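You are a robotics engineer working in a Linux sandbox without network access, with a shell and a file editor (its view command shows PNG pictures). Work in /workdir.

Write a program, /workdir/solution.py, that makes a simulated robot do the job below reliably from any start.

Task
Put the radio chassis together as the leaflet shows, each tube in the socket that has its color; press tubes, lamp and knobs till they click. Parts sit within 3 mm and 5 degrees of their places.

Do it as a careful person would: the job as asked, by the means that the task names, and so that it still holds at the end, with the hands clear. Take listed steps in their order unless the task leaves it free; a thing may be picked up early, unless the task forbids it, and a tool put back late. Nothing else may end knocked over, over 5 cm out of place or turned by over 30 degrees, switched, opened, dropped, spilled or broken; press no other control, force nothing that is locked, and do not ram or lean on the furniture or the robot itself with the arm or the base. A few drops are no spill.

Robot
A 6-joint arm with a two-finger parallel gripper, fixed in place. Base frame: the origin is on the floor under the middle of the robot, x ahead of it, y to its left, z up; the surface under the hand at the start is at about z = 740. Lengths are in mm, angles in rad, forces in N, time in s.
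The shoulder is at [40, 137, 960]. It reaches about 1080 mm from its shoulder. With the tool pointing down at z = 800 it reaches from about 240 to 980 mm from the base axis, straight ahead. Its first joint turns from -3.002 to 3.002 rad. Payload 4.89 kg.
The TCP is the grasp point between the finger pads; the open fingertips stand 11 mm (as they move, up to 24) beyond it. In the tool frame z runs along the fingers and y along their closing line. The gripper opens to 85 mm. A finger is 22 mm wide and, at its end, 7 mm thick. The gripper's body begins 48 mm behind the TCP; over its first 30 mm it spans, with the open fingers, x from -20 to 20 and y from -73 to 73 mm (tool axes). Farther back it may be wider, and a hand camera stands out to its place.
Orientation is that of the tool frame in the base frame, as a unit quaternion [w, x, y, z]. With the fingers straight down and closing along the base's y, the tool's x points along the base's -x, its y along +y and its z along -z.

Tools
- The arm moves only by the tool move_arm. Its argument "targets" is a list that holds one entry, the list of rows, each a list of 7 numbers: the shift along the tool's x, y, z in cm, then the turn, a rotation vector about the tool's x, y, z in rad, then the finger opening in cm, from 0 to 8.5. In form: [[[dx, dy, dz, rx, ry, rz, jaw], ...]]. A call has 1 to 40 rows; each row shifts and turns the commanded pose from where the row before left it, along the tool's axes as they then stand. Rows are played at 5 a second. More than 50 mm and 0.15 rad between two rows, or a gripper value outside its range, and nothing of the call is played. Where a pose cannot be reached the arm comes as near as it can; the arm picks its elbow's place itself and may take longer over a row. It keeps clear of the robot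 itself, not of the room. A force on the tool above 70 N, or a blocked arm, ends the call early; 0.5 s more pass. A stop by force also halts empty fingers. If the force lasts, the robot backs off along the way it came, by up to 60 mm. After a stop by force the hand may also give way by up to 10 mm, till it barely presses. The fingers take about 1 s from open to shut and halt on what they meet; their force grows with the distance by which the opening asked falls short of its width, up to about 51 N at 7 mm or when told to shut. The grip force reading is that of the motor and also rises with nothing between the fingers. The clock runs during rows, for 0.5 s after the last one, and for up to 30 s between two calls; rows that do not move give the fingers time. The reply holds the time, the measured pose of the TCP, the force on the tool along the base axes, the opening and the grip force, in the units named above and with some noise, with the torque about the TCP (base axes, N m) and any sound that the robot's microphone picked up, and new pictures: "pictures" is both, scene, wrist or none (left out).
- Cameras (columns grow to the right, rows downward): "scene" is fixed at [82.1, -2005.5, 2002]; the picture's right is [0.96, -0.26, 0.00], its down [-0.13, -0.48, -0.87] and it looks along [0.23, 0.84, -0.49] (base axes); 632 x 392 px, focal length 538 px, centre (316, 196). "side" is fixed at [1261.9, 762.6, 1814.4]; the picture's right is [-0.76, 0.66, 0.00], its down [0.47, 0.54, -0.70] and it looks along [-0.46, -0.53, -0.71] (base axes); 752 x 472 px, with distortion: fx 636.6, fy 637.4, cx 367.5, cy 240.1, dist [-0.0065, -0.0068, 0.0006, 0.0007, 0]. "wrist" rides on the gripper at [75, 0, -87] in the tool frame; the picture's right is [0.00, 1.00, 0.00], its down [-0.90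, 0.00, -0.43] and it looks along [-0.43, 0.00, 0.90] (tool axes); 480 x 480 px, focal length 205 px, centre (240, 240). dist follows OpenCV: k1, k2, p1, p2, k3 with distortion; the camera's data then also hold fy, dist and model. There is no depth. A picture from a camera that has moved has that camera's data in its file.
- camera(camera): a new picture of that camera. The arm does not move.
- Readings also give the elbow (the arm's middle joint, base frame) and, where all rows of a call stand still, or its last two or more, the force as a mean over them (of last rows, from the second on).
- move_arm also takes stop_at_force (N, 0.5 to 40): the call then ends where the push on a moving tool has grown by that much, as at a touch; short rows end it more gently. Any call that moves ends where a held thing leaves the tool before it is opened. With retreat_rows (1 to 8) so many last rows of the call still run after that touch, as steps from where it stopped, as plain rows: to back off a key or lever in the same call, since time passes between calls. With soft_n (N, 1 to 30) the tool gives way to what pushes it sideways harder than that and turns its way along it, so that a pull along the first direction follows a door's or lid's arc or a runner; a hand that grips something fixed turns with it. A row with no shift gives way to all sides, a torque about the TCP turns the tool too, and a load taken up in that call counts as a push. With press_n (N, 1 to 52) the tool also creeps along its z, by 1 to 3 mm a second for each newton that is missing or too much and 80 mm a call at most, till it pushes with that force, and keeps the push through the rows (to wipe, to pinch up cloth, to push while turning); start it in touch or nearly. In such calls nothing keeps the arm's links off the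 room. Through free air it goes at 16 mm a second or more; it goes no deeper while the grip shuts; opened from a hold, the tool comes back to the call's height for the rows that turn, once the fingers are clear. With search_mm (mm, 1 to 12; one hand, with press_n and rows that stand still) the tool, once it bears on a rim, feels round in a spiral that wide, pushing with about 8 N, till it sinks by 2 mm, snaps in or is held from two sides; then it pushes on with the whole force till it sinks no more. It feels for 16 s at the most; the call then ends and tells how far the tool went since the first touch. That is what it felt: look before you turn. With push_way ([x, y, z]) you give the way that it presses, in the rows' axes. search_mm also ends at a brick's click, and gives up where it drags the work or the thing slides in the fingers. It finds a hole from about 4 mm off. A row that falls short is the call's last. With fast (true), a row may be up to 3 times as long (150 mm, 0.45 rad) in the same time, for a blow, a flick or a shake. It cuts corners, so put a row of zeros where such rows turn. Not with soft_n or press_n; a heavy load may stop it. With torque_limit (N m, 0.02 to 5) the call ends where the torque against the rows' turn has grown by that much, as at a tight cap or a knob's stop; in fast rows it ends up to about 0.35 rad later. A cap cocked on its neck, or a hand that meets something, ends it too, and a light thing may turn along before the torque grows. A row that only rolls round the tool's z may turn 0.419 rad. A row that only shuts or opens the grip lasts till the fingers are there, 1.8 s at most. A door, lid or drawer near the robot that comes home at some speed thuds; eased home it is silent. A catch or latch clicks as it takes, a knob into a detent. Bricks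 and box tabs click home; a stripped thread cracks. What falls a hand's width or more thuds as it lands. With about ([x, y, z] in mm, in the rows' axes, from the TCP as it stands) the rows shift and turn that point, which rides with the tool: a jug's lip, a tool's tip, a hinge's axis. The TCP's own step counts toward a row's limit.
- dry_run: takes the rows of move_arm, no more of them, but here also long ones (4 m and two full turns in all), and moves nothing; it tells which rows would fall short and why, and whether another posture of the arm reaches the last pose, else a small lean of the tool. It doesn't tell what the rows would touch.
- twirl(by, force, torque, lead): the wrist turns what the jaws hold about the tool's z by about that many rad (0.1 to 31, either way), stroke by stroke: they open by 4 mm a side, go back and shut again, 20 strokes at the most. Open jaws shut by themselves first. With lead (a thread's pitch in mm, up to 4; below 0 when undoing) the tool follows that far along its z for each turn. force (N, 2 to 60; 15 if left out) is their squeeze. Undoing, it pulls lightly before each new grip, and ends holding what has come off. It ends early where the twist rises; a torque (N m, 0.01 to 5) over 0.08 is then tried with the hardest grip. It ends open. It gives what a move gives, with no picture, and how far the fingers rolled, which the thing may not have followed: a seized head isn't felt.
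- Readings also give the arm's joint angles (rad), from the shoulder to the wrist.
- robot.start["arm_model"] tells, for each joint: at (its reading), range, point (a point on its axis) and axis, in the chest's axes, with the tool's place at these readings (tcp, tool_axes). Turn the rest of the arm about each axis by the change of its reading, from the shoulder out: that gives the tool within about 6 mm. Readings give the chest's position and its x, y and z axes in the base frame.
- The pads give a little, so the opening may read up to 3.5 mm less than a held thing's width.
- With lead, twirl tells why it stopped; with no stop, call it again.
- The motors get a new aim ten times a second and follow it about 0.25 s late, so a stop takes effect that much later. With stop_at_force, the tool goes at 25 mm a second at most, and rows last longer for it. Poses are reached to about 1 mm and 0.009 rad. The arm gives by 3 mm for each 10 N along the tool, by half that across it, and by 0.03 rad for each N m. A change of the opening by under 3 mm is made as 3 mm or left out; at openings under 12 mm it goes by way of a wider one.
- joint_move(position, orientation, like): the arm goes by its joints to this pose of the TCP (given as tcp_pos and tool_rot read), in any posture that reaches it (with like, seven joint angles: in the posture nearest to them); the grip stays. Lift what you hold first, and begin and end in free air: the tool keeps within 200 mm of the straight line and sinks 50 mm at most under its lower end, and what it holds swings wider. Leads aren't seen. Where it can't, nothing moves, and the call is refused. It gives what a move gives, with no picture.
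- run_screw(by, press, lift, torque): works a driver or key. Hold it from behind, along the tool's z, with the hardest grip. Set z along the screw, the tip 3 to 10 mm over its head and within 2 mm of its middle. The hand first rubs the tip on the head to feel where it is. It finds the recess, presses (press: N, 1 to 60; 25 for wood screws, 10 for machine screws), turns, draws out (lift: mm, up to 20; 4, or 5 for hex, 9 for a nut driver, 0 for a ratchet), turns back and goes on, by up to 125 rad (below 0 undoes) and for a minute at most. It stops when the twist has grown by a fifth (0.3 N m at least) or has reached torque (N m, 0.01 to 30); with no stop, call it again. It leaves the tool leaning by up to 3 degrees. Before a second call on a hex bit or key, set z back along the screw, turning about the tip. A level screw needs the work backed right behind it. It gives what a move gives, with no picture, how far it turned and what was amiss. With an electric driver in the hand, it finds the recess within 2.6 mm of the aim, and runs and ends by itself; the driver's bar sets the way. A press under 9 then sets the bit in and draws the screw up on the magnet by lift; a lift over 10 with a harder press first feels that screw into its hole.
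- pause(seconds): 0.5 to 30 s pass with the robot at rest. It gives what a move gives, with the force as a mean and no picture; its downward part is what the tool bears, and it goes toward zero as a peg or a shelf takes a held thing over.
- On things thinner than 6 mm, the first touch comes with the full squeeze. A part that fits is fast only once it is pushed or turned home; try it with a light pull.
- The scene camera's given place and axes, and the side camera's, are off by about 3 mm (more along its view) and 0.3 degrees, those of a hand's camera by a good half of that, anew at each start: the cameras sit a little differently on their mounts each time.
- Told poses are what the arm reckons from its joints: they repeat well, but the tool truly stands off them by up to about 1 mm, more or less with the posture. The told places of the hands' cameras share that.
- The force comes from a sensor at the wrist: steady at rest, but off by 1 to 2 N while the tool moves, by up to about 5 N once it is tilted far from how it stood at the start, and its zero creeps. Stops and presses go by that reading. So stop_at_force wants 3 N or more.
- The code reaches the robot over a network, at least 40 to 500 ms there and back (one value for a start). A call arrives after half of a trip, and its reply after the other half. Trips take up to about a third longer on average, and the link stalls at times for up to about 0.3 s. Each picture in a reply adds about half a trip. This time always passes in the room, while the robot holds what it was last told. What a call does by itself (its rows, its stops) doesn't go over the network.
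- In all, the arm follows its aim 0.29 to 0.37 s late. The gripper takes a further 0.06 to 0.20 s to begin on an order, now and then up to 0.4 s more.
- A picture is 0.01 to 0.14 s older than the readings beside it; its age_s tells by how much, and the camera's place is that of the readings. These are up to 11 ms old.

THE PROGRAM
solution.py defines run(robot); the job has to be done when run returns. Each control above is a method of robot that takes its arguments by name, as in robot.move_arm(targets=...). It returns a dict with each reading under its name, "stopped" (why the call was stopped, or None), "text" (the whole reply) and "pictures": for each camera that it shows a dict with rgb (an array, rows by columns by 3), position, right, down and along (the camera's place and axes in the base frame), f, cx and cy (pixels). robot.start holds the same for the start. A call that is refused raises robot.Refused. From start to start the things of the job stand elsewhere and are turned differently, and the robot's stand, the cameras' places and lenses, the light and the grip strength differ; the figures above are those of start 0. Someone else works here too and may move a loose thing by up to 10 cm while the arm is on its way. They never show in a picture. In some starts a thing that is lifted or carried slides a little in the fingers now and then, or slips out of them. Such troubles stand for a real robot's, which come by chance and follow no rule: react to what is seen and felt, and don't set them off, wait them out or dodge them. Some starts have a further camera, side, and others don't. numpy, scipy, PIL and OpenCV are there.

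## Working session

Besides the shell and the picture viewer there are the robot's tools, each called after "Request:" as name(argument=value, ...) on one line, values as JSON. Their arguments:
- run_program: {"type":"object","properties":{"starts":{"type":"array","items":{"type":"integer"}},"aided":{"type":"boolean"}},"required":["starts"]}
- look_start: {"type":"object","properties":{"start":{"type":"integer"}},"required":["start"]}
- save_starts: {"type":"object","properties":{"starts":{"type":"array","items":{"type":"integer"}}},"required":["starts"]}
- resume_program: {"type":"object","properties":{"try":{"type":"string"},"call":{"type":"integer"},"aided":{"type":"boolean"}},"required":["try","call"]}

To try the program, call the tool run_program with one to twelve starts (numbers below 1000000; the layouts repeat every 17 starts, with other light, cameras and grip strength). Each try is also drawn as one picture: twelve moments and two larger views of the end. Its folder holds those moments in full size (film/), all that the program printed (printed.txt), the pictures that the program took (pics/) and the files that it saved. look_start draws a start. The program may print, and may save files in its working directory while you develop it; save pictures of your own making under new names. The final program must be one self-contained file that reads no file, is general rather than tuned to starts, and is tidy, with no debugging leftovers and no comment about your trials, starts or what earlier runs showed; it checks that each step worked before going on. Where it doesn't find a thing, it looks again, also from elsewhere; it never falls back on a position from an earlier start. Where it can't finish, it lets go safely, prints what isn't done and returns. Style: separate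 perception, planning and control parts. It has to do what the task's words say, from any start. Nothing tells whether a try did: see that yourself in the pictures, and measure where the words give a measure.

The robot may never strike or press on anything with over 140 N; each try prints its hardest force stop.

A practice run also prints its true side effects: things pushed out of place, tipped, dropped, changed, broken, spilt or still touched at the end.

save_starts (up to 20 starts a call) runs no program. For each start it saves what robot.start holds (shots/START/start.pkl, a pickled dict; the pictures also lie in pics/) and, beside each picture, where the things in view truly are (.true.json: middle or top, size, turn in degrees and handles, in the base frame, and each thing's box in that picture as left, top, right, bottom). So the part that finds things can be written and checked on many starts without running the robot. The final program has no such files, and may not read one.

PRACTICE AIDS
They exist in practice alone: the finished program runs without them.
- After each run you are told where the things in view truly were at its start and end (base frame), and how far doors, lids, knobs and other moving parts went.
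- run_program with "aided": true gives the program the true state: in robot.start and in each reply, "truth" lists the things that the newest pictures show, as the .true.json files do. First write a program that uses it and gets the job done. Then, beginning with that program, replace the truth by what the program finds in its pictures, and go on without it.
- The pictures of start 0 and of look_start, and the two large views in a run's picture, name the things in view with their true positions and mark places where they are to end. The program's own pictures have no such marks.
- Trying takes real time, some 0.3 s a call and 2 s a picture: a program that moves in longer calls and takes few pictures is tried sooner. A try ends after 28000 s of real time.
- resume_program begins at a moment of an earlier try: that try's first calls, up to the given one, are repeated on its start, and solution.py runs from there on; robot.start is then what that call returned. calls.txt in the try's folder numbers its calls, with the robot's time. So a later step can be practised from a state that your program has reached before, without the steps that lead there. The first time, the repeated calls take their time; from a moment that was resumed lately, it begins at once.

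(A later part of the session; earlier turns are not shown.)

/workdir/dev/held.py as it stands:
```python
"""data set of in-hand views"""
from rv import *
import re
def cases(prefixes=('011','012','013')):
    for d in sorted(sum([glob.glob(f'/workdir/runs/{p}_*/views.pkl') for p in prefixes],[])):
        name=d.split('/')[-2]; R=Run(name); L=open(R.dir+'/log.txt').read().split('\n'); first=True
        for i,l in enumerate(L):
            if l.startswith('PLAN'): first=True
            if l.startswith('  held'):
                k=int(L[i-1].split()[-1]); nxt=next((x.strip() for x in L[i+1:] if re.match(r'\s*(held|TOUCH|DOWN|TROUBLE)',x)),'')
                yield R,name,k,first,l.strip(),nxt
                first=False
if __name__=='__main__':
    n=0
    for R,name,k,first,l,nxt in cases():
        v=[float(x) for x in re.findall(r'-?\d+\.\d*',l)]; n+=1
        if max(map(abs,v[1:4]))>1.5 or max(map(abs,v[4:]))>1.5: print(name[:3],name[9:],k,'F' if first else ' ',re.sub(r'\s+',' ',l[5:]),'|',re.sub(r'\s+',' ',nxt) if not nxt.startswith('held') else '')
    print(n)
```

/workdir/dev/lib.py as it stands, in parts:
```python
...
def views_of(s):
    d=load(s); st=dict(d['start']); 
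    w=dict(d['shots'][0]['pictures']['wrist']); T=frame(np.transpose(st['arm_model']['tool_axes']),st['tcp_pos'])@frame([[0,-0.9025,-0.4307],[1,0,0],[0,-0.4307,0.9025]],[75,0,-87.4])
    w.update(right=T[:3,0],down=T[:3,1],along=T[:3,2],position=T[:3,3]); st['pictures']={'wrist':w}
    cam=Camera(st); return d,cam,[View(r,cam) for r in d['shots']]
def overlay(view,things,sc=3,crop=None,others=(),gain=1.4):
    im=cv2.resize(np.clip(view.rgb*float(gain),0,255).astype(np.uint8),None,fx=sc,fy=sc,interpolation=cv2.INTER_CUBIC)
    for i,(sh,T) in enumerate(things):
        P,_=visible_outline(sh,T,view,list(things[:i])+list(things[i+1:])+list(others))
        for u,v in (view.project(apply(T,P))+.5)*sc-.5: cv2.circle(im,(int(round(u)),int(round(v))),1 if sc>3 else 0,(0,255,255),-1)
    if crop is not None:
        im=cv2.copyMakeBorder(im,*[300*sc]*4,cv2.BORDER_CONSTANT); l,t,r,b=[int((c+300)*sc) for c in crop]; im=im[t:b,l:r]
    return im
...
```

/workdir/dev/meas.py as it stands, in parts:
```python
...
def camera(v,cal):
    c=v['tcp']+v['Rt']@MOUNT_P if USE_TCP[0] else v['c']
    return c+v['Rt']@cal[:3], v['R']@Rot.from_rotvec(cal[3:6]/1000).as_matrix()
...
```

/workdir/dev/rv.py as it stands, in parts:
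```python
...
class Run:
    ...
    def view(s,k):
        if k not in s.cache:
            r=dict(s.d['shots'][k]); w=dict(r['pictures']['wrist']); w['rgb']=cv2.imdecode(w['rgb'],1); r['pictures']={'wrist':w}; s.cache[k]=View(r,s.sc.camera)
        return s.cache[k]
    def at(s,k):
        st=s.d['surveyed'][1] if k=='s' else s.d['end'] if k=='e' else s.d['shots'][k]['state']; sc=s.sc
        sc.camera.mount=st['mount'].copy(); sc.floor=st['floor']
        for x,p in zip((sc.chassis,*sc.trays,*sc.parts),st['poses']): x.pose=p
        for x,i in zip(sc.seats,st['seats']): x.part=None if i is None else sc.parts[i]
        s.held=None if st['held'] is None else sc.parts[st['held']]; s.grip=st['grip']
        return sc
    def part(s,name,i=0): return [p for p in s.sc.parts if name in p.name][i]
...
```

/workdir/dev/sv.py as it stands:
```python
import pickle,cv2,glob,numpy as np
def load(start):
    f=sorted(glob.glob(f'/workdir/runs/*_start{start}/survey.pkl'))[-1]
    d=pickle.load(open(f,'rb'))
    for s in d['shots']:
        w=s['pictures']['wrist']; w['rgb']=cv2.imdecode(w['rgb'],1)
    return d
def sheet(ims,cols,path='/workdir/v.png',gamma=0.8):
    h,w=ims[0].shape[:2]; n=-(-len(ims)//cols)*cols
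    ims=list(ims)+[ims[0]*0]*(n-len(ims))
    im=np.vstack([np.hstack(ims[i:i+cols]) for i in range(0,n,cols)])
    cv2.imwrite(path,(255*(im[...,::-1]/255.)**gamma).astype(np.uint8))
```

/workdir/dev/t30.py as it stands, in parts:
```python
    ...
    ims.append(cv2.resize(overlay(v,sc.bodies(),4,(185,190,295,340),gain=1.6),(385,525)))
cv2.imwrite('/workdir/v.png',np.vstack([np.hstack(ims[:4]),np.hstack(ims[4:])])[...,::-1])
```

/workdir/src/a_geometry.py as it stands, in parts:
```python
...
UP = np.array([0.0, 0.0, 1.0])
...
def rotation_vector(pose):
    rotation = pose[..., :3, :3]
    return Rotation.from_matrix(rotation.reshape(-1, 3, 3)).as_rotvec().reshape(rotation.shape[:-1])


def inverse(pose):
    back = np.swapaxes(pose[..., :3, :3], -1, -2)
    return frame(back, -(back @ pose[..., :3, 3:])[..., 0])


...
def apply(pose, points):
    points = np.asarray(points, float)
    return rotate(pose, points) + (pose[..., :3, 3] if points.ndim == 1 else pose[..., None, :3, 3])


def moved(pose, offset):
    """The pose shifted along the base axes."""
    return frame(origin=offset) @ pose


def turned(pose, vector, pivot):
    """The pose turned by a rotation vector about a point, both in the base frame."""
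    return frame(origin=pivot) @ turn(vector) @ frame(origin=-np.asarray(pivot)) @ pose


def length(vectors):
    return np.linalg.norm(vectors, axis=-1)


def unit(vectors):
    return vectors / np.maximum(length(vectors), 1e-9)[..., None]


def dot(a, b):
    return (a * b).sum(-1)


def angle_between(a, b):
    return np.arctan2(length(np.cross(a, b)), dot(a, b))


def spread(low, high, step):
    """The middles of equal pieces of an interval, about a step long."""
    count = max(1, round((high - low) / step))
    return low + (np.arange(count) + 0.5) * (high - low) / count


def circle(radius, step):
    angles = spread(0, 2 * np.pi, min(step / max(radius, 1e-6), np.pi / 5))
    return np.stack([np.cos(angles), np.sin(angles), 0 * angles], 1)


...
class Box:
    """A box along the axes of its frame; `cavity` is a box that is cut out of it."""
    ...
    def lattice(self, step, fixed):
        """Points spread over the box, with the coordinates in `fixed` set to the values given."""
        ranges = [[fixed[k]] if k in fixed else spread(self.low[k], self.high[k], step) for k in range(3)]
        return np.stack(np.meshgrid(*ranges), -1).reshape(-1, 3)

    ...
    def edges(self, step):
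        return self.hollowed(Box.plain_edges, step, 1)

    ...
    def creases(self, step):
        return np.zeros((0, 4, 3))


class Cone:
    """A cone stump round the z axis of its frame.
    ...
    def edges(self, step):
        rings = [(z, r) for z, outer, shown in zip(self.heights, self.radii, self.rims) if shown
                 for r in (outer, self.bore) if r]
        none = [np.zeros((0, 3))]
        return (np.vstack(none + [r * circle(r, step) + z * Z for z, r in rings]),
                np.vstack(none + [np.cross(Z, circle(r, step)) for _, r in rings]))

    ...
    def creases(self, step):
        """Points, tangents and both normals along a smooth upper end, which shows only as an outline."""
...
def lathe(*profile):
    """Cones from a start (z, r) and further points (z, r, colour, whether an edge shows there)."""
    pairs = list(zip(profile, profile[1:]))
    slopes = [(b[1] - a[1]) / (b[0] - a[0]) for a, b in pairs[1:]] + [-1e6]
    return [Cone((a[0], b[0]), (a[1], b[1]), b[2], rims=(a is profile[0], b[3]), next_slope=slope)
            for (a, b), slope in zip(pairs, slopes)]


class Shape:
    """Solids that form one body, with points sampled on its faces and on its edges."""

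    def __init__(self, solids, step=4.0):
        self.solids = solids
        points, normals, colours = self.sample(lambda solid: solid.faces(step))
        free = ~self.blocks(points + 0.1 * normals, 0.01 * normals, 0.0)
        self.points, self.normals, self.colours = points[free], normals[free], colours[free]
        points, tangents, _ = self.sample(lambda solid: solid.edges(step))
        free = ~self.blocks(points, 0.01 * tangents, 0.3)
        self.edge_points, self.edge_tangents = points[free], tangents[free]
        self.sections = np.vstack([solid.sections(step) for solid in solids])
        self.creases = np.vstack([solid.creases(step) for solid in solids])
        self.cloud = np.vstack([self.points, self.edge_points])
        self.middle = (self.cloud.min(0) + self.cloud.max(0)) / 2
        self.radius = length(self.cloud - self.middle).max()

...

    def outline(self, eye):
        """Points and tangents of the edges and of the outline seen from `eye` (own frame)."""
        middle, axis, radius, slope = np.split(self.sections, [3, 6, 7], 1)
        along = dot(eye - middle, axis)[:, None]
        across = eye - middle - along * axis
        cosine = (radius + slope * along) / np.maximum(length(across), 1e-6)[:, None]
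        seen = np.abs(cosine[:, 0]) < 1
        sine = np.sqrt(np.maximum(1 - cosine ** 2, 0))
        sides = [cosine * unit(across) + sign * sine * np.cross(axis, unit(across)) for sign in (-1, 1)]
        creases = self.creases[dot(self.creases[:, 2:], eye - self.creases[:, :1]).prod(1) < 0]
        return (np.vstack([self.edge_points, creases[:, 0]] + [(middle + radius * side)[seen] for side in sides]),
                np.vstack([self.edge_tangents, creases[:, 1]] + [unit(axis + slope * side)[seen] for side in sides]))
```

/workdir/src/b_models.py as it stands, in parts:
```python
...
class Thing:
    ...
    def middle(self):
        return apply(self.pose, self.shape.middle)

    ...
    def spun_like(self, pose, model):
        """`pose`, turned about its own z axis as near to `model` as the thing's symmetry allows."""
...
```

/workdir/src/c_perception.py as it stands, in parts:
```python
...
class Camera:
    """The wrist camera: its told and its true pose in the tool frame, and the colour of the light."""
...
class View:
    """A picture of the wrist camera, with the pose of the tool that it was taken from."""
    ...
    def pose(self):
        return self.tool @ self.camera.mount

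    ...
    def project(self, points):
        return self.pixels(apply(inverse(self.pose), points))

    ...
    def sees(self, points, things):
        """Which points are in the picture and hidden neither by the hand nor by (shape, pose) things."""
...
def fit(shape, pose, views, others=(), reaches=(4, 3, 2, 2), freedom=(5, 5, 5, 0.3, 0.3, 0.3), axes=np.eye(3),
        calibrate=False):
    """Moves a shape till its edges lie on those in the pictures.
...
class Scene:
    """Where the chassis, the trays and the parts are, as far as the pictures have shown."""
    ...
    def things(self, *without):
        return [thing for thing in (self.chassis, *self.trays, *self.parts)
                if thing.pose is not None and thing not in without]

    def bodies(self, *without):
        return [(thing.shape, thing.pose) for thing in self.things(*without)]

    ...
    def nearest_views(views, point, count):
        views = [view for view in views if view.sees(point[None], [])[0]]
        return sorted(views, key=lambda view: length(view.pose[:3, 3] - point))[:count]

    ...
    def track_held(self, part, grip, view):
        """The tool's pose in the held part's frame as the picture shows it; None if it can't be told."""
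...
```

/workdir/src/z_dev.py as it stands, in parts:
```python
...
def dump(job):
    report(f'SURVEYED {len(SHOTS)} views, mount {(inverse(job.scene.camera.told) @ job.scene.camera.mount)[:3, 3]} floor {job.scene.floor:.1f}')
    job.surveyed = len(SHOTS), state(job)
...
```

```bash
cd /workdir/dev && sed -i "s/k=int(L\[i-1\].split()\[-1\]);/k=int(next(x for x in L[i::-1] if x.startswith('    view')).split()[-1]);/" held.py && python held.py
```

```text
011 102 74 F green tube 0.52 n65 foot [-7.2 -0.3 -1.6] deg [-0.4 -6.6 -0. ] | 
011 102 80 F red tube 0.70 n73 foot [ 1.5 -0.4 -2. ] deg [0.1 0.2 0.4] | DOWN [-0.24 -0.04 -0.53]
011 102 89 F gold tube 0.77 n29 foot [ 1.7 0.3 -2.5] deg [-0.2 -0.3 -0.2] | 
011 102 112 F lamp 0.79 n46 foot [-3.6 0.2 -1.7] deg [-0.4 -6.7 0.3] | 
011 102 128 F small knob 0.81 n30 foot [ 0.5 0. -2.2] deg [-0.1 -0.4 0. ] | TOUCH small knob [ 0.14 0.14 12.47]
011 102 133 F large knob 0.80 n42 foot [ 1.4 0.1 -2.6] deg [-0.1 -1. -0. ] | 
011 102 139 F small knob 0.93 n23 foot [ 3.6 -0. -3.1] deg [ 0.2 5. -0. ] | 
012 205 38 F coil can 0.69 n78 foot [ 2. -0.1 -3.9] deg [-0.2 -1.5 -0.1] | 
012 205 47 F coil can 0.81 n67 foot [ 0.2 -0.4 -1.8] deg [-0.5 1.6 -0.4] | DOWN [-0.85 -0.65 0.83]
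012 205 52 F coil can 0.73 n75 foot [-0. 0.1 3.2] deg [-0.4 -3.7 0.2] | 
012 205 68 F green tube 0.52 n68 foot [ 1.7 -1.1 -1.2] deg [1.2 0.9 0. ] | TOUCH green tube [0.2 0.47 8.02]
012 205 93 F lamp 0.67 n33 foot [ 2.1 0. -0.8] deg [-0.1 -0. 0.1] | 
012 205 132 F small knob 0.82 n42 foot [ 1.5 -0.1 -2.1] deg [-0.2 0.3 -0. ] | 
012 205 139   large knob 0.78 n53 foot [ 1.5 -0. -6. ] deg [-0.1 0.5 -0. ] | TROUBLE large knob: it has slid too far in the fingers
012 205 148 F small knob 0.83 n43 foot [ 2.1 -0.2 -3.5] deg [-0. 2.9 -0. ] | 
012 205 156 F large knob 0.69 n41 foot [ 2.4 -0.1 -2.9] deg [ 0. 1.3 -0. ] | 
012 205 161 F large knob 0.70 n42 foot [ 1.2 -0.1 -2.5] deg [ 0. -0.1 -0. ] | 
012 205 164   large knob 0.68 n42 foot [ 1.5 0. -1.6] deg [-0.1 2.8 0.2] | 
012 205 169 F large knob 0.89 n44 foot [ 1.6 -0.2 -3.5] deg [ 0.1 -0.7 -0.2] | 
012 205 171   large knob 0.71 n44 foot [ 0.6 -0.1 -1.4] deg [-0.1 3.1 0.2] | TROUBLE large knob: it has slid too far in the fingers
012 205 175 F large knob 0.86 n42 foot [ 1.9 -0.2 -3.7] deg [ 0.3 -0.3 -0.6] | 
013 207 44 F coil can 0.68 n83 foot [ 0.1 -0. 0.9] deg [-0. 1.9 -0.2] | DOWN [0.44 0.66 0.83]
013 207 59 F white tube 0.68 n85 foot [-0.2 0.1 -0.4] deg [-0.1 2.1 0.1] | 
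013 207 90 F lamp 0.76 n46 foot [-2.6 0. 0.7] deg [-0. -7.5 0. ] | 
013 207 100 F speaker 0.69 n63 foot [-2.6 -0.1 1.6] deg [-0. -1.6 -0.3] | TOUCH speaker [-0.4 -0.27 28.33]
013 207 101   speaker 0.80 n89 foot [ 4.9 -0. 1.1] deg [-0. 4.4 0.2] | 
013 207 103   speaker 0.70 n98 foot [ 4.7 0.1 -0.8] deg [-0.2 3.7 0.2] | 
013 209 45 F coil can 0.68 n84 foot [-0.4 -0. 0. ] deg [-0. 1.8 0. ] | DOWN [0.6 0.98 1.63]
013 209 50 F coil can 0.64 n86 foot [-0.6 -0. -0.8] deg [-0. -2.7 -0. ] | 
013 209 56 F black tube 0.57 n54 foot [-1.3 -0. -0.3] deg [ 0. 2.3 -0.1] | 
013 209 71 F green tube 0.50 n69 foot [-0.5 -0.1 -1.6] deg [ 0. -2.9 0.1] | 
013 209 97 F lamp 0.72 n38 foot [ 0.5 -0. -1. ] deg [-0. -1.6 -0. ] | TOUCH lamp [-0.59 -0.11 1.14]
013 212 33 F capacitor 0.59 n60 foot [7.3 0.1 1. ] deg [-0.2 7.4 0. ] | 
013 212 34   capacitor 0.55 n60 foot [-6.3 -0.1 -0. ] deg [ 0.1 -7. 0. ] | 
013 212 40 F coil can 0.56 n84 foot [ 7.5 0. -1.7] deg [-0.1 6.7 0.1] | 
013 212 41   coil can 0.73 n78 foot [-5.1 -0.1 0.5] deg [ 0. -8.3 -0. ] | 
013 212 48 F coil can 0.59 n78 foot [ 0.7 0.1 -1.9] deg [-0.2 -1.3 -0. ] | TOUCH coil can [-0.51 -0.51 1.95]
013 212 54 F coil can 0.67 n62 foot [14. -0.1 -2.6] deg [-0.1 16. -0.1] | 
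013 212 55   coil can 0.65 n61 foot [ 1.7 -0.2 -1.5] deg [-0. 6.1 -0.2] | 
013 212 71 F coil can 0.58 n63 foot [ 0.1 -0. -0.3] deg [ 0. -1.7 0.1] | DOWN [-0.06 0.19 -0.23]
013 212 76 F coil can 0.61 n77 foot [-0.4 -0.1 -0.3] deg [-0. -2.5 -0.1] | 
013 212 92 F green tube 0.59 n74 foot [-0.3 -0.2 -0.8] deg [ 0. -2.4 0.1] | TROUBLE green tube: it has slid too far in the fingers
013 212 96 F green tube 0.56 n44 foot [-0.4 0. -1.3] deg [-0.1 -2.5 -0.1] | 
013 212 97   green tube 0.56 n47 foot [ 1.4 -0. 1. ] deg [0. 1.7 0. ] | TOUCH green tube [-0.33 -0.3 2.22]
013 212 126 F lamp 0.71 n47 foot [-2. -0. 0.8] deg [-0. -7.8 0. ] | 
013 213 33 F capacitor 0.62 n63 foot [ 5.8 0.1 10.3] deg [-0.1 3.8 0. ] | 
013 213 34   capacitor 0.76 n65 foot [-1.2 0. 4.4] deg [-0. -3.2 0. ] | 
013 213 40 F coil can 0.64 n77 foot [ 0.6 0.1 -1.2] deg [-0.3 -2. 0.1] | 
013 213 46 F coil can 0.59 n84 foot [ 1.3 -0. -3.1] deg [ 0.1 -1.4 -0. ] | 
013 213 52 F black tube 0.55 n83 foot [-3.7 -0.2 0.3] deg [ 0.2 -3.7 -0. ] | 
013 213 67 F green tube 0.52 n73 foot [ 0.5 0.1 -1. ] deg [-0.1 3.8 0. ] | 
013 213 73 F red tube 0.62 n75 foot [ 0.2 -0.1 -2. ] deg [ 0. -0.8 0. ] | TOUCH red tube [-0.71 -0.14 1.67]
013 213 97 F lamp 0.57 n38 foot [-0.3 -0. -1.2] deg [-0. -2.4 -0. ] | 
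013 213 98   lamp 0.72 n35 foot [3.7 0. 0.7] deg [0. 8.4 0. ] | 
013 213 104 F speaker 0.74 n86 foot [-1.7 0.1 0.7] deg [-0.1 -0.5 -0.2] | TOUCH speaker [ 0.2 -0.27 -1.48]
159
```

```bash
cd /workdir/dev && cat > mk_held.py <<'E'
from held import *
out=[]
for R,name,k,first,l,nxt in cases():
    sc=R.at(k); sh=R.d['shots'][k]
    out.append(dict(name=name,k=k,first=first,log=l,nxt=nxt,shot=sh,start=R.start,light=(R.sc.camera.table_colour,R.sc.camera.likeness)))
pickle.dump(out,open('held.pkl','wb'))
E
python mk_held.py; cat > hv.py <<'E'
from lib import *
import lib,copy
lib.report=lambda t:None
D=pickle.load(open('/workdir/dev/held.pkl','rb'))
SC=Scene(D[0]['start'])
def case(c):
    sc=SC; sc.camera=Camera(c['start']); sc.camera.table_colour,sc.camera.likeness=c['light']; st=c['shot']['state']
    sc.camera.mount=st['mount'].copy(); sc.floor=st['floor']
    for x,p in zip((sc.chassis,*sc.trays,*sc.parts),st['poses']): x.pose=p
    r=dict(c['shot']); w=dict(r['pictures']['wrist']); w['rgb']=cv2.imdecode(w['rgb'],1); r['pictures']={'wrist':w}
    v=View(r,sc.camera); return sc,sc.parts[st['held']],st['grip'],v
def pname(c): return SC.parts[c['shot']['state']['held']].name
def tile(c,grip=None,w=250,h=330,label=''):
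    sc,p,g,v=case(c); g=g if grip is None else grip; T=v.tool@inverse(g); u=v.project(apply(T,p.shape.cloud)); m=(u.min(0)+u.max(0))/2; s=max((np.ptp(u,axis=0)+16)/(w,h)); a=(m-np.array([w,h])*s/2).astype(int); b=(m+np.array([w,h])*s/2).astype(int)
    im=cv2.resize(overlay(v,[(p.shape,T)],5,(*a,*b),gain=min(2.5,150/np.percentile(v.rgb,85))),(w,h),interpolation=cv2.INTER_AREA)
    cv2.putText(im,f"{c['name'][9:]}/{c['k']} {label}",(2,12),0,0.45,(255,255,0),1); return im
def show(ims,n=6):
    ims=ims+[0*ims[0]]*(-len(ims)%n); cv2.imwrite('/workdir/v.png',np.vstack([np.hstack(ims[i:i+n]) for i in range(0,len(ims),n)])[...,::-1])
if __name__=='__main__':
    show([tile(c) for c in D if c['first'] and any(a in pname(c) for a in sys.argv[1].split(','))][:18])
E
python hv.py capac,lamp
```

```text
(no output)
```

View /workdir/v.png

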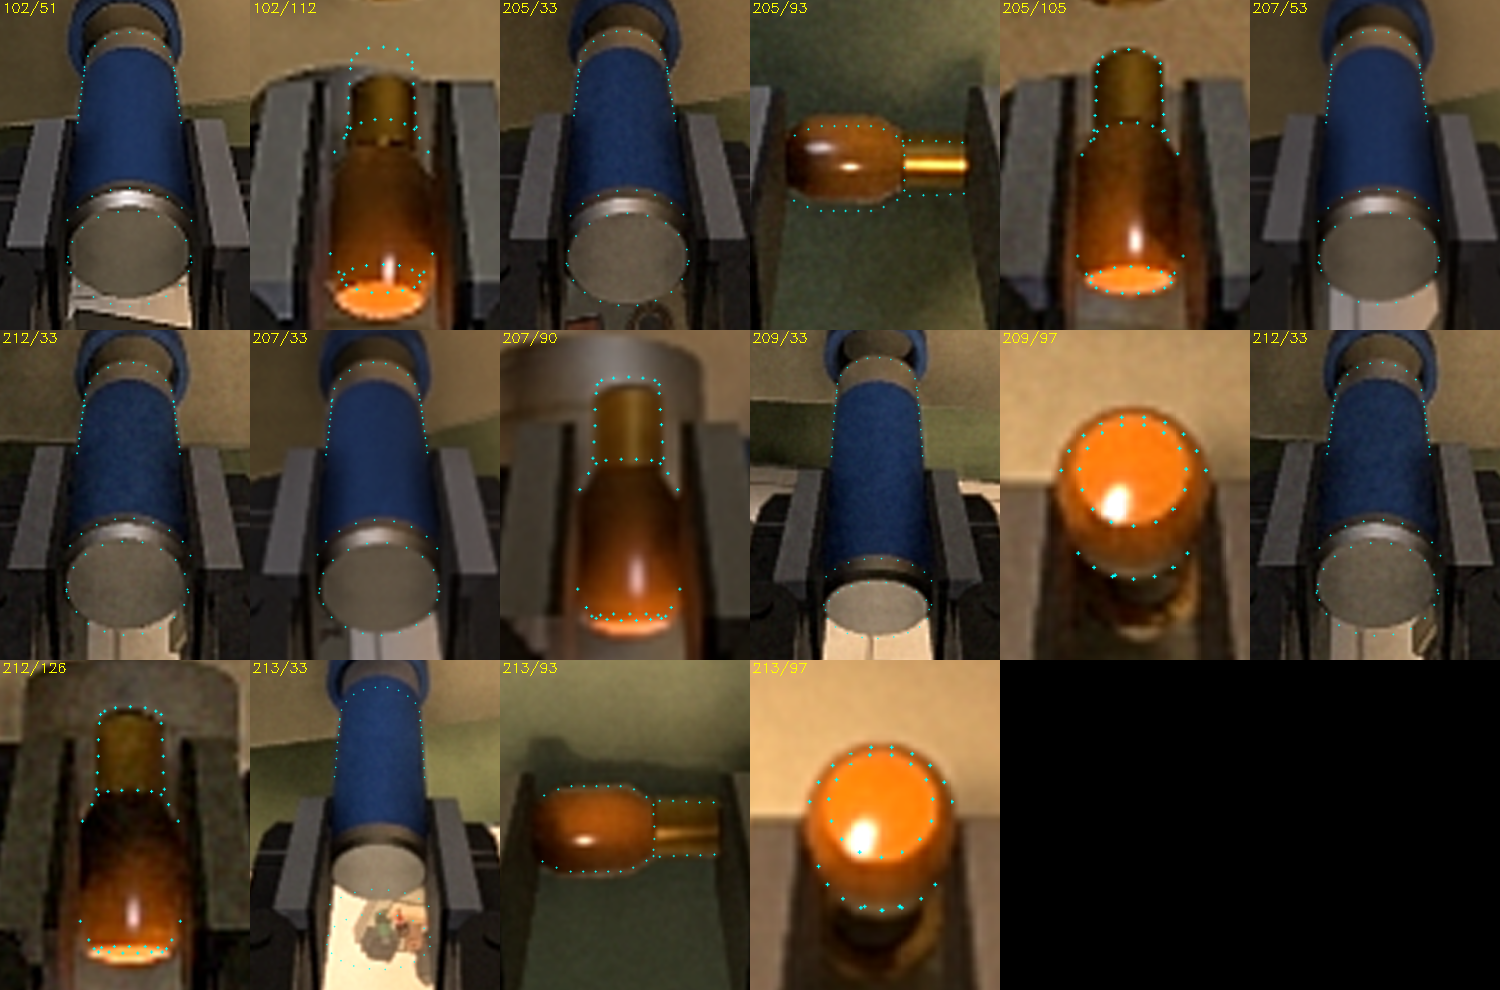

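```bash
cd /workdir/dev && python - <<'E'
from hv import *
L=[c for c in D if c['first'] and 'tube' in pname(c)]
print(len(L))
pick=[]
for n in ('green','red','gold','white','black'):
    M=[c for c in L if n in pname(c)]; pick+=M[::max(1,len(M)//4)][:4 if n in('green','black','red') else 3]
show([tile(c) for c in pick[:18]])
E
```

```text
35
```

View /workdir/v.png

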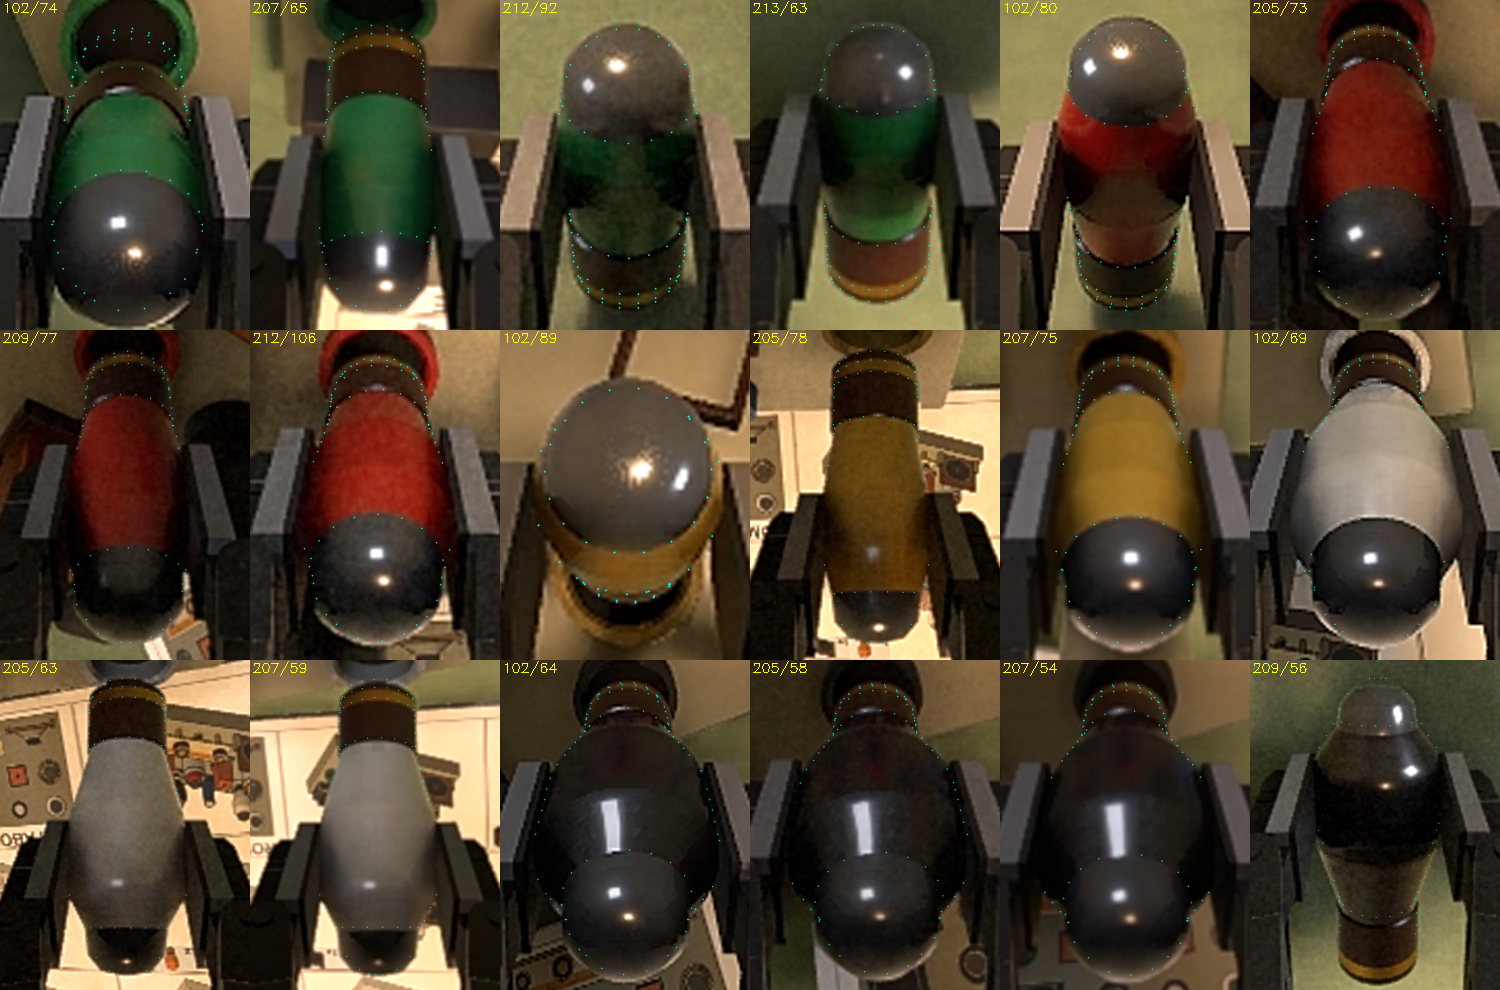

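```bash
cd /workdir/dev && python - <<'E'
from hv import *
pick=[]
for n,k in (('small',7),('large',5),('shield',3),('dial',3)):
    M=[c for c in D if c['first'] and n in pname(c)]; pick+=M[::max(1,len(M)//k)][:k]
show([tile(c) for c in pick[:18]])
E
```

```text
(no output)
```

View /workdir/v.png

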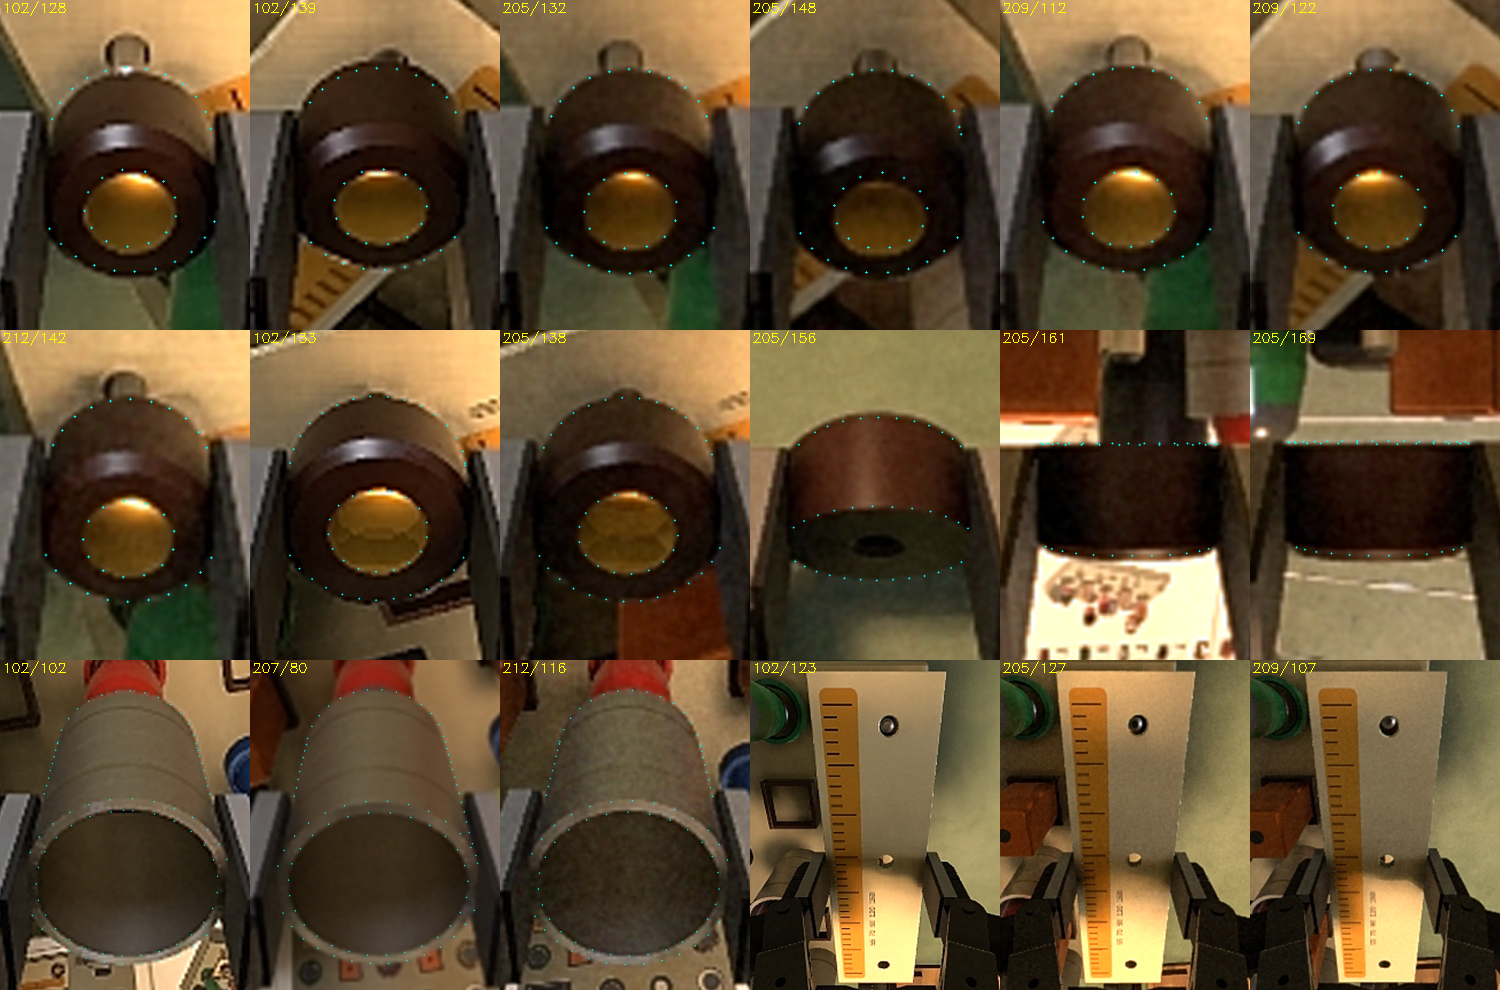

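```bash
cd /workdir/dev && cat > t31.py <<'E'
"""in-hand estimator test: unperturbed and perturbed priors"""
from hv import *
REAL={('102',74),('102',112),('207',90),('212',126),('213',33),('209',56),('205',38),('205',93),('213',97),('209',97),('102',89),('102',139)}
CASES=[c for c in D if c['first'] and (c['name'][9:],c['k']) not in REAL and 'old' not in c]
def err(p,v,a,b):
    A,B=v.tool@inverse(a),v.tool@inverse(b); B=p.spun_like(B,A); d=B[:3,3]-A[:3,3]
    low=apply(A,p.shape.cloud); low=p.shape.cloud[np.argmin(low[:,2]+0.01*length(low-low.mean(0)))]
    R=v.tool[:3,:3]; side=unit(np.cross(R[:,1],UP)); d=apply(B,low*(0,0,1))-apply(A,low*(0,0,1))
    return np.array([d@side,d[2],np.degrees(rotation_vector(B@inverse(A))@R[:,1])])
def test(names=None,n=3,verbose=False):
    rng=np.random.default_rng(1); res={}
    for c in CASES:
        nm=pname(c)
        if names and not any(a in nm for a in names): continue
        sc,p,g,v=case(c); key='tube' if 'tube' in nm else nm.split()[-1]
        for i in range(n+1):
            T=v.tool@inverse(g); s,a=(0,0) if i==0 else (rng.uniform(2.5,min(14,0.4*p.shape.radius+1)),rng.choice([0,0,1])*rng.normal(0,0.15))
            down=unit(-UP+rng.uniform(0,1)*(v.tool[:3,2]+UP))
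            prior=moved(turned(T,a*v.tool[:3,1],apply(v.tool,(0,0,10))),-s*down)
            out=sc.track_held(p,inverse(prior)@v.tool,v)
            e=err(p,v,g,out) if out is not None else np.full(3,99.)
            res.setdefault((key,i>0),[]).append(e)
            if verbose and (abs(e)>(1.8,2.5,3)).any(): print('   ',c['name'][9:],c['k'],nm,f'slide {s:.1f} rot {np.degrees(a):.0f}',e)
    for key in sorted({k for k,_ in res}):
        t=f'{key:10}'
        for moved_ in (False,True):
            E=np.array(res.get((key,moved_),np.zeros((0,3))))
            if len(E): bad=(abs(E)>(2.5,3,4)).any(1); t+=f' | n{len(E):3} bad {bad.sum():2} mean {E[~bad].mean(0)} sd {E[~bad].std(0)}'
        print(t)
if __name__=='__main__':
    t=time.time(); test(sys.argv[1].split(',') if len(sys.argv)>1 and sys.argv[1]!='all' else None,verbose=len(sys.argv)>2); print(time.time()-t)
E
python t31.py
```

```text
can        | n 16 bad  3 mean [-0.16  0.37 -0.83] sd [0.76 1.24 1.72] | n 48 bad 18 mean [-0.17  0.36 -1.  ] sd [0.68 1.3  2.14]
capacitor  | n  7 bad  1 mean [-0.64 -0.64  0.34] sd [0.36 0.46 0.28] | n 21 bad  8 mean [-0.85 -0.2   0.23] sd [0.46 0.87 0.28]
knob       | n 18 bad  0 mean [-0.22  0.26  0.13] sd [0.59 0.4  0.68] | n 54 bad  8 mean [-0.76  1.18 -0.25] sd [0.63 0.71 1.11]
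lamp       | n  2 bad  0 mean [-0.03 -0.01 -0.  ] sd [0.03 0.02 0.  ] | n  6 bad  1 mean [-1.17  1.34 -1.09] sd [0.49 0.88 0.99]
plate      | n  5 bad  0 mean [ 0.23 -0.09 -0.05] sd [0.24 0.07 0.09] | n 15 bad  0 mean [ 0.25  0.08 -0.2 ] sd [0.25 0.15 0.19]
shield     | n 12 bad  0 mean [ 0.15  0.03 -0.03] sd [0.42 0.34 0.09] | n 36 bad  2 mean [0.01 0.3  0.02] sd [0.57 0.63 0.56]
speaker    | n  7 bad  1 mean [ 0.41 -0.07 -0.  ] sd [0.62 0.36 0.25] | n 21 bad  4 mean [-0.06  0.81  0.14] sd [0.69 0.66 0.55]
tube       | n 32 bad  1 mean [ 0.08  0.12 -0.07] sd [0.84 0.38 1.27] | n 96 bad 45 mean [-0.68  1.31  0.01] sd [1.04 0.88 1.57]
39.41773080825806
```

```bash
cd /workdir && python - <<'E'
import re
p='src/a_geometry.py'; s=open(p).read()
s=s.replace('''    """Solids that form one body, with points sampled on its faces and on its edges."""

    def __init__(self, solids, step=4.0):
        self.solids = solids
''','''    """Solids that form one body, with points sampled on its faces and on its edges.

    `rounding` is the radius of the edges, for a body that is a plain box.
    """

    def __init__(self, solids, step=4.0, rounding=0.0):
        self.solids, self.rounding = solids, rounding
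''')
s=s.replace('''        return (np.vstack([self.edge_points, creases[:, 0]] + [(middle''','''        return (np.vstack([self.rounded_edges(eye), creases[:, 0]] + [(middle''')
s=s.replace('''    def outline(self, eye):''','''    def rounded_edges(self, eye):
        """The edge points, with those on the outline moved to where the rounding is grazed."""
        diagonal = unit(np.sign(self.edge_points - self.middle) * (1 - np.abs(self.edge_tangents)))
        grazed = unit(np.cross(self.edge_tangents, eye - self.edge_points))
        lean = dot(grazed, diagonal)[:, None]
        return self.edge_points + self.rounding * (np.abs(lean) > 0.7) * (np.sign(lean) * grazed - diagonal)

    def outline(self, eye):''')
s=s.replace('''        ranges = [[fixed[k]] if k in fixed else spread(self.low[k], self.high[k], step) for k in range(3)]''','''        ranges = [[fixed[k]] if k in fixed else spread(self.low[k], self.high[k], step) for k in range(3)]''')
open(p,'w').write(s)
E
cd dev; cat > t32.py <<'E'
"""shape parameter refinement on in-hand views (tight) and table views"""
from t31 import *
from rv import Run
def build(name,q):
    if name=='capacitor': return Shape(lathe((0,q[0]),(q[1],q[2],'aluminium',False),(q[3],q[2],'aluminium',True),(q[4],q[2],'blue',True),(q[5],q[2],'aluminium',False),(q[6],q[7],'aluminium',True)),3)
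    if name=='coil can': return Shape([Box((-q[0],-q[0],q[1]),(q[0],q[0],q[2]),'copper'),Cone((58.5,q[3]),q[4],'hole',rims=(False,True))],3.5,q[5])
    if 'knob' in name: return Shape(lathe((0,q[0]),(q[1],q[0],'bakelite',False),(q[2],q[3],'bakelite',False))+[Cone((15,q[4]),q[5],'brass',rims=(False,True))],3)
    if name=='lamp': return Shape(lathe((0,q[0]),(q[1],q[2],'brass',True),(q[3],q[4],'amber',False),(q[5],q[4],'amber',False),(q[6],q[7],'amber',True)),2)
    if 'tube' in name:
        rise=q[9]-q[7]
        return Shape(lathe((0,q[0]),(q[1],12.5,'bakelite',True),(q[2],12.5,'brass',True),(q[3],12.4,'bakelite',True),(q[4],q[6],'red',False),(q[5],q[6],'red',False),(q[7],q[8],'red',True),*[(q[7]+rise*np.sin(a),q[10]*np.cos(a),'getter',False) for a in (0.45,0.9,1.3)]))
START={'capacitor':[8.8,1.8,10.4,7,62,64,66,9.2],'coil can':[13.3,0.6,59.4,60.4,3.8,2.2],'small knob':[12.4,15,16.6,10.9,17.2,6.25],'large knob':[15.9,15,16.6,14.4,17.2,8],'lamp':[4.1,10.8,4.5,15,6.8,25,29.5,4.7],
'green tube':[11.7,3.4,7.1,20.5,36,43.5,13.6,53.7,12,66,11.5],'red tube':[11.7,3.4,7.1,20.5,41.6,56,14.5,65.9,11.6,78,11.5],'white tube':[11.7,3.4,7.1,20.5,45,63,17.6,73.7,12.1,86,11.5],'black tube':[11.7,3.4,7.1,20.5,46.5,66.8,18.9,78,11.9,90,11.5]}
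def data(name):
    out=[]; names=(name,'gold tube') if name=='red tube' else (name,)
    for c in CASES:
        if pname(c) in names:
            sc,p,g,v=case(c); out.append([[v],v.tool@inverse(g),(0.7,0.5,0.7,0.01,0.025,0.01),v.tool[:3,:3],[]])
    for s in ('013_start207','013_start209','013_start212','013_start213'):
        R=Run(s); sc=R.at('s')
        for p in sc.parts:
            if p.name in names and p.pose is not None:
                near=[b for t,b in zip(sc.things(p),sc.bodies(p)) if length(t.middle-p.middle)<t.shape.radius+90]
                out.append([sc.nearest_views([R.view(k) for k in range(30)],p.middle,4),p.pose,(1.5,)*3+(0.06,)*3,np.eye(3),near])
    return out
def score(sh,data_): return np.mean([fit(sh,T,V,o,(2,2),fr,ax).support for V,T,fr,ax,o in data_])
for name in sys.argv[1].split(','):
    dd=data(name); q=np.array(START[name],float); old=score([p for p in SC.parts if p.name==name][0].shape,dd); best=score(build(name,q),dd); b0=best
    for step in (0.8,0.4,0.2):
        for k in range(len(q)):
            for sg in (1,-1):
                moved_=False
                while True:
                    r=q.copy(); r[k]+=sg*step
                    try: sres=score(build(name,r),dd)
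                    except Exception: break
                    if sres>best+0.002: best,q,moved_=sres,r,True
                    else: break
                if moved_: break
    print(name,len(dd),f'{old:.3f} {b0:.3f} -> {best:.3f}',np.array(START[name]),'->',q,flush=True)
E
(timeout 570 python t32.py "capacitor,coil can,small knob,large knob,lamp" > o1.txt 2>&1 &  timeout 570 python t32.py "green tube,red tube,white tube,black tube" > o2.txt 2>&1; wait); cat o1.txt o2.txt
```

```text
capacitor 11 0.621 0.561 -> 0.705 [ 8.8  1.8 10.4  7.  62.  64.  66.   9.2] -> [ 8.8  0.2 10.4 11.8 60.8 62.4 65.2  9.2]
coil can 24 0.579 0.604 -> 0.622 [13.3  0.6 59.4 60.4  3.8  2.2] -> [13.3  0.6 59.  60.4  3.8  2.2]
small knob 17 0.777 0.777 -> 0.791 [12.4  15.   16.6  10.9  17.2   6.25] -> [12.4  15.   16.6  10.9  17.6   6.25]
large knob 13 0.748 0.748 -> 0.798 [15.9 15.  16.6 14.4 17.2  8. ] -> [15.9 15.4 17.4 14.  17.6  8.2]
lamp 6 0.629 0.629 -> 0.644 [ 4.1 10.8  4.5 15.   6.8 25.  29.5  4.7] -> [ 4.1 10.8  4.7 15.8  6.8 25.  29.5  4.7]
green tube 11 0.510 0.510 -> 0.549 [11.7  3.4  7.1 20.5 36.  43.5 13.6 53.7 12.  66.  11.5] -> [11.7  3.4  7.5 21.5 36.  43.5 12.8 53.7 12.  66.8 12.3]
red tube 21 0.575 0.575 -> 0.625 [11.7  3.4  7.1 20.5 41.6 56.  14.5 65.9 11.6 78.  11.5] -> [11.7  1.   6.7 21.3 41.6 56.  14.5 65.9 11.6 78.  12.3]
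white tube 10 0.632 0.632 -> 0.704 [11.7  3.4  7.1 20.5 45.  63.  17.6 73.7 12.1 86.  11.5] -> [10.9  3.6  7.5 21.3 43.  63.  17.6 74.1 11.3 85.8 12.3]
black tube 10 0.533 0.533 -> 0.554 [11.7  3.4  7.1 20.5 46.5 66.8 18.9 78.  11.9 90.  11.5] -> [11.7  2.2  7.1 20.5 46.5 66.8 18.9 78.  11.9 90.  12.3]
```

```bash
cd /workdir/dev && python - <<'E'
from hv import *
from rv import Run
ims=[]
def ticks(v,T,zs,r,w=300,h=480,sh=None):
    eye=apply(inverse(T),v.pose[:3,3]); o=unit(eye*(1,1,0)); u=v.project(apply(T,sh.cloud)); m=(u.min(0)+u.max(0))/2; s=max((np.ptp(u,axis=0)+8)/(w,h)); a=(m-np.array([w,h])*s/2); 
    M=np.array([[1/s,0,-a[0]/s],[0,1/s,-a[1]/s]]); im=cv2.warpAffine(np.clip(v.rgb*min(2.8,170/np.percentile(v.rgb,85)),0,255).astype(np.uint8),M,(w,h),flags=cv2.INTER_CUBIC)
    for z,rr in zip(zs,r):
        q=(v.project(apply(T,o*rr+z*Z))-a)/s; cv2.circle(im,tuple(q.round().astype(int)),1,(0,255,255),-1); cv2.putText(im,str(z),(int(q[0])+6,int(q[1])+3),0,0.35,(255,255,0),1)
    return im
for nm,k in (('209',33),('207',33)):
    c=[c for c in D if c['name'][9:]==nm and c['k']==k][-1]; sc,p,g,v=case(c); ims.append(ticks(v,v.tool@inverse(g),[0,4,8,12,16,58,62,66],[10.4]*7+[9.2],sh=p.shape))
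for nm,k in (('207',65),('205',78),('205',63)):
    c=[c for c in D if c['name'][9:]==nm and c['k']==k][-1]; sc,p,g,v=case(c); ims.append(ticks(v,v.tool@inverse(g),[0,4,8,20,24],[12.5]*5,sh=p.shape))
for s in ('013_start207','013_start209','013_start212','013_start213'):
    R=Run(s); sc=R.at(32); p=R.part('capac'); v=min([R.view(k) for k in range(33) if R.view(k).sees(p.middle[None],[])[0]],key=lambda v:length(v.pose[:3,3]-p.middle)/np.sin(angle_between(v.pose[:3,3]-p.middle,p.pose[:3,2]))**2); ims.append(ticks(v,p.pose,[0,6,12,60,66],[10.4]*5,sh=p.shape))
show(ims,5)
E
```

```text
(no output)
```

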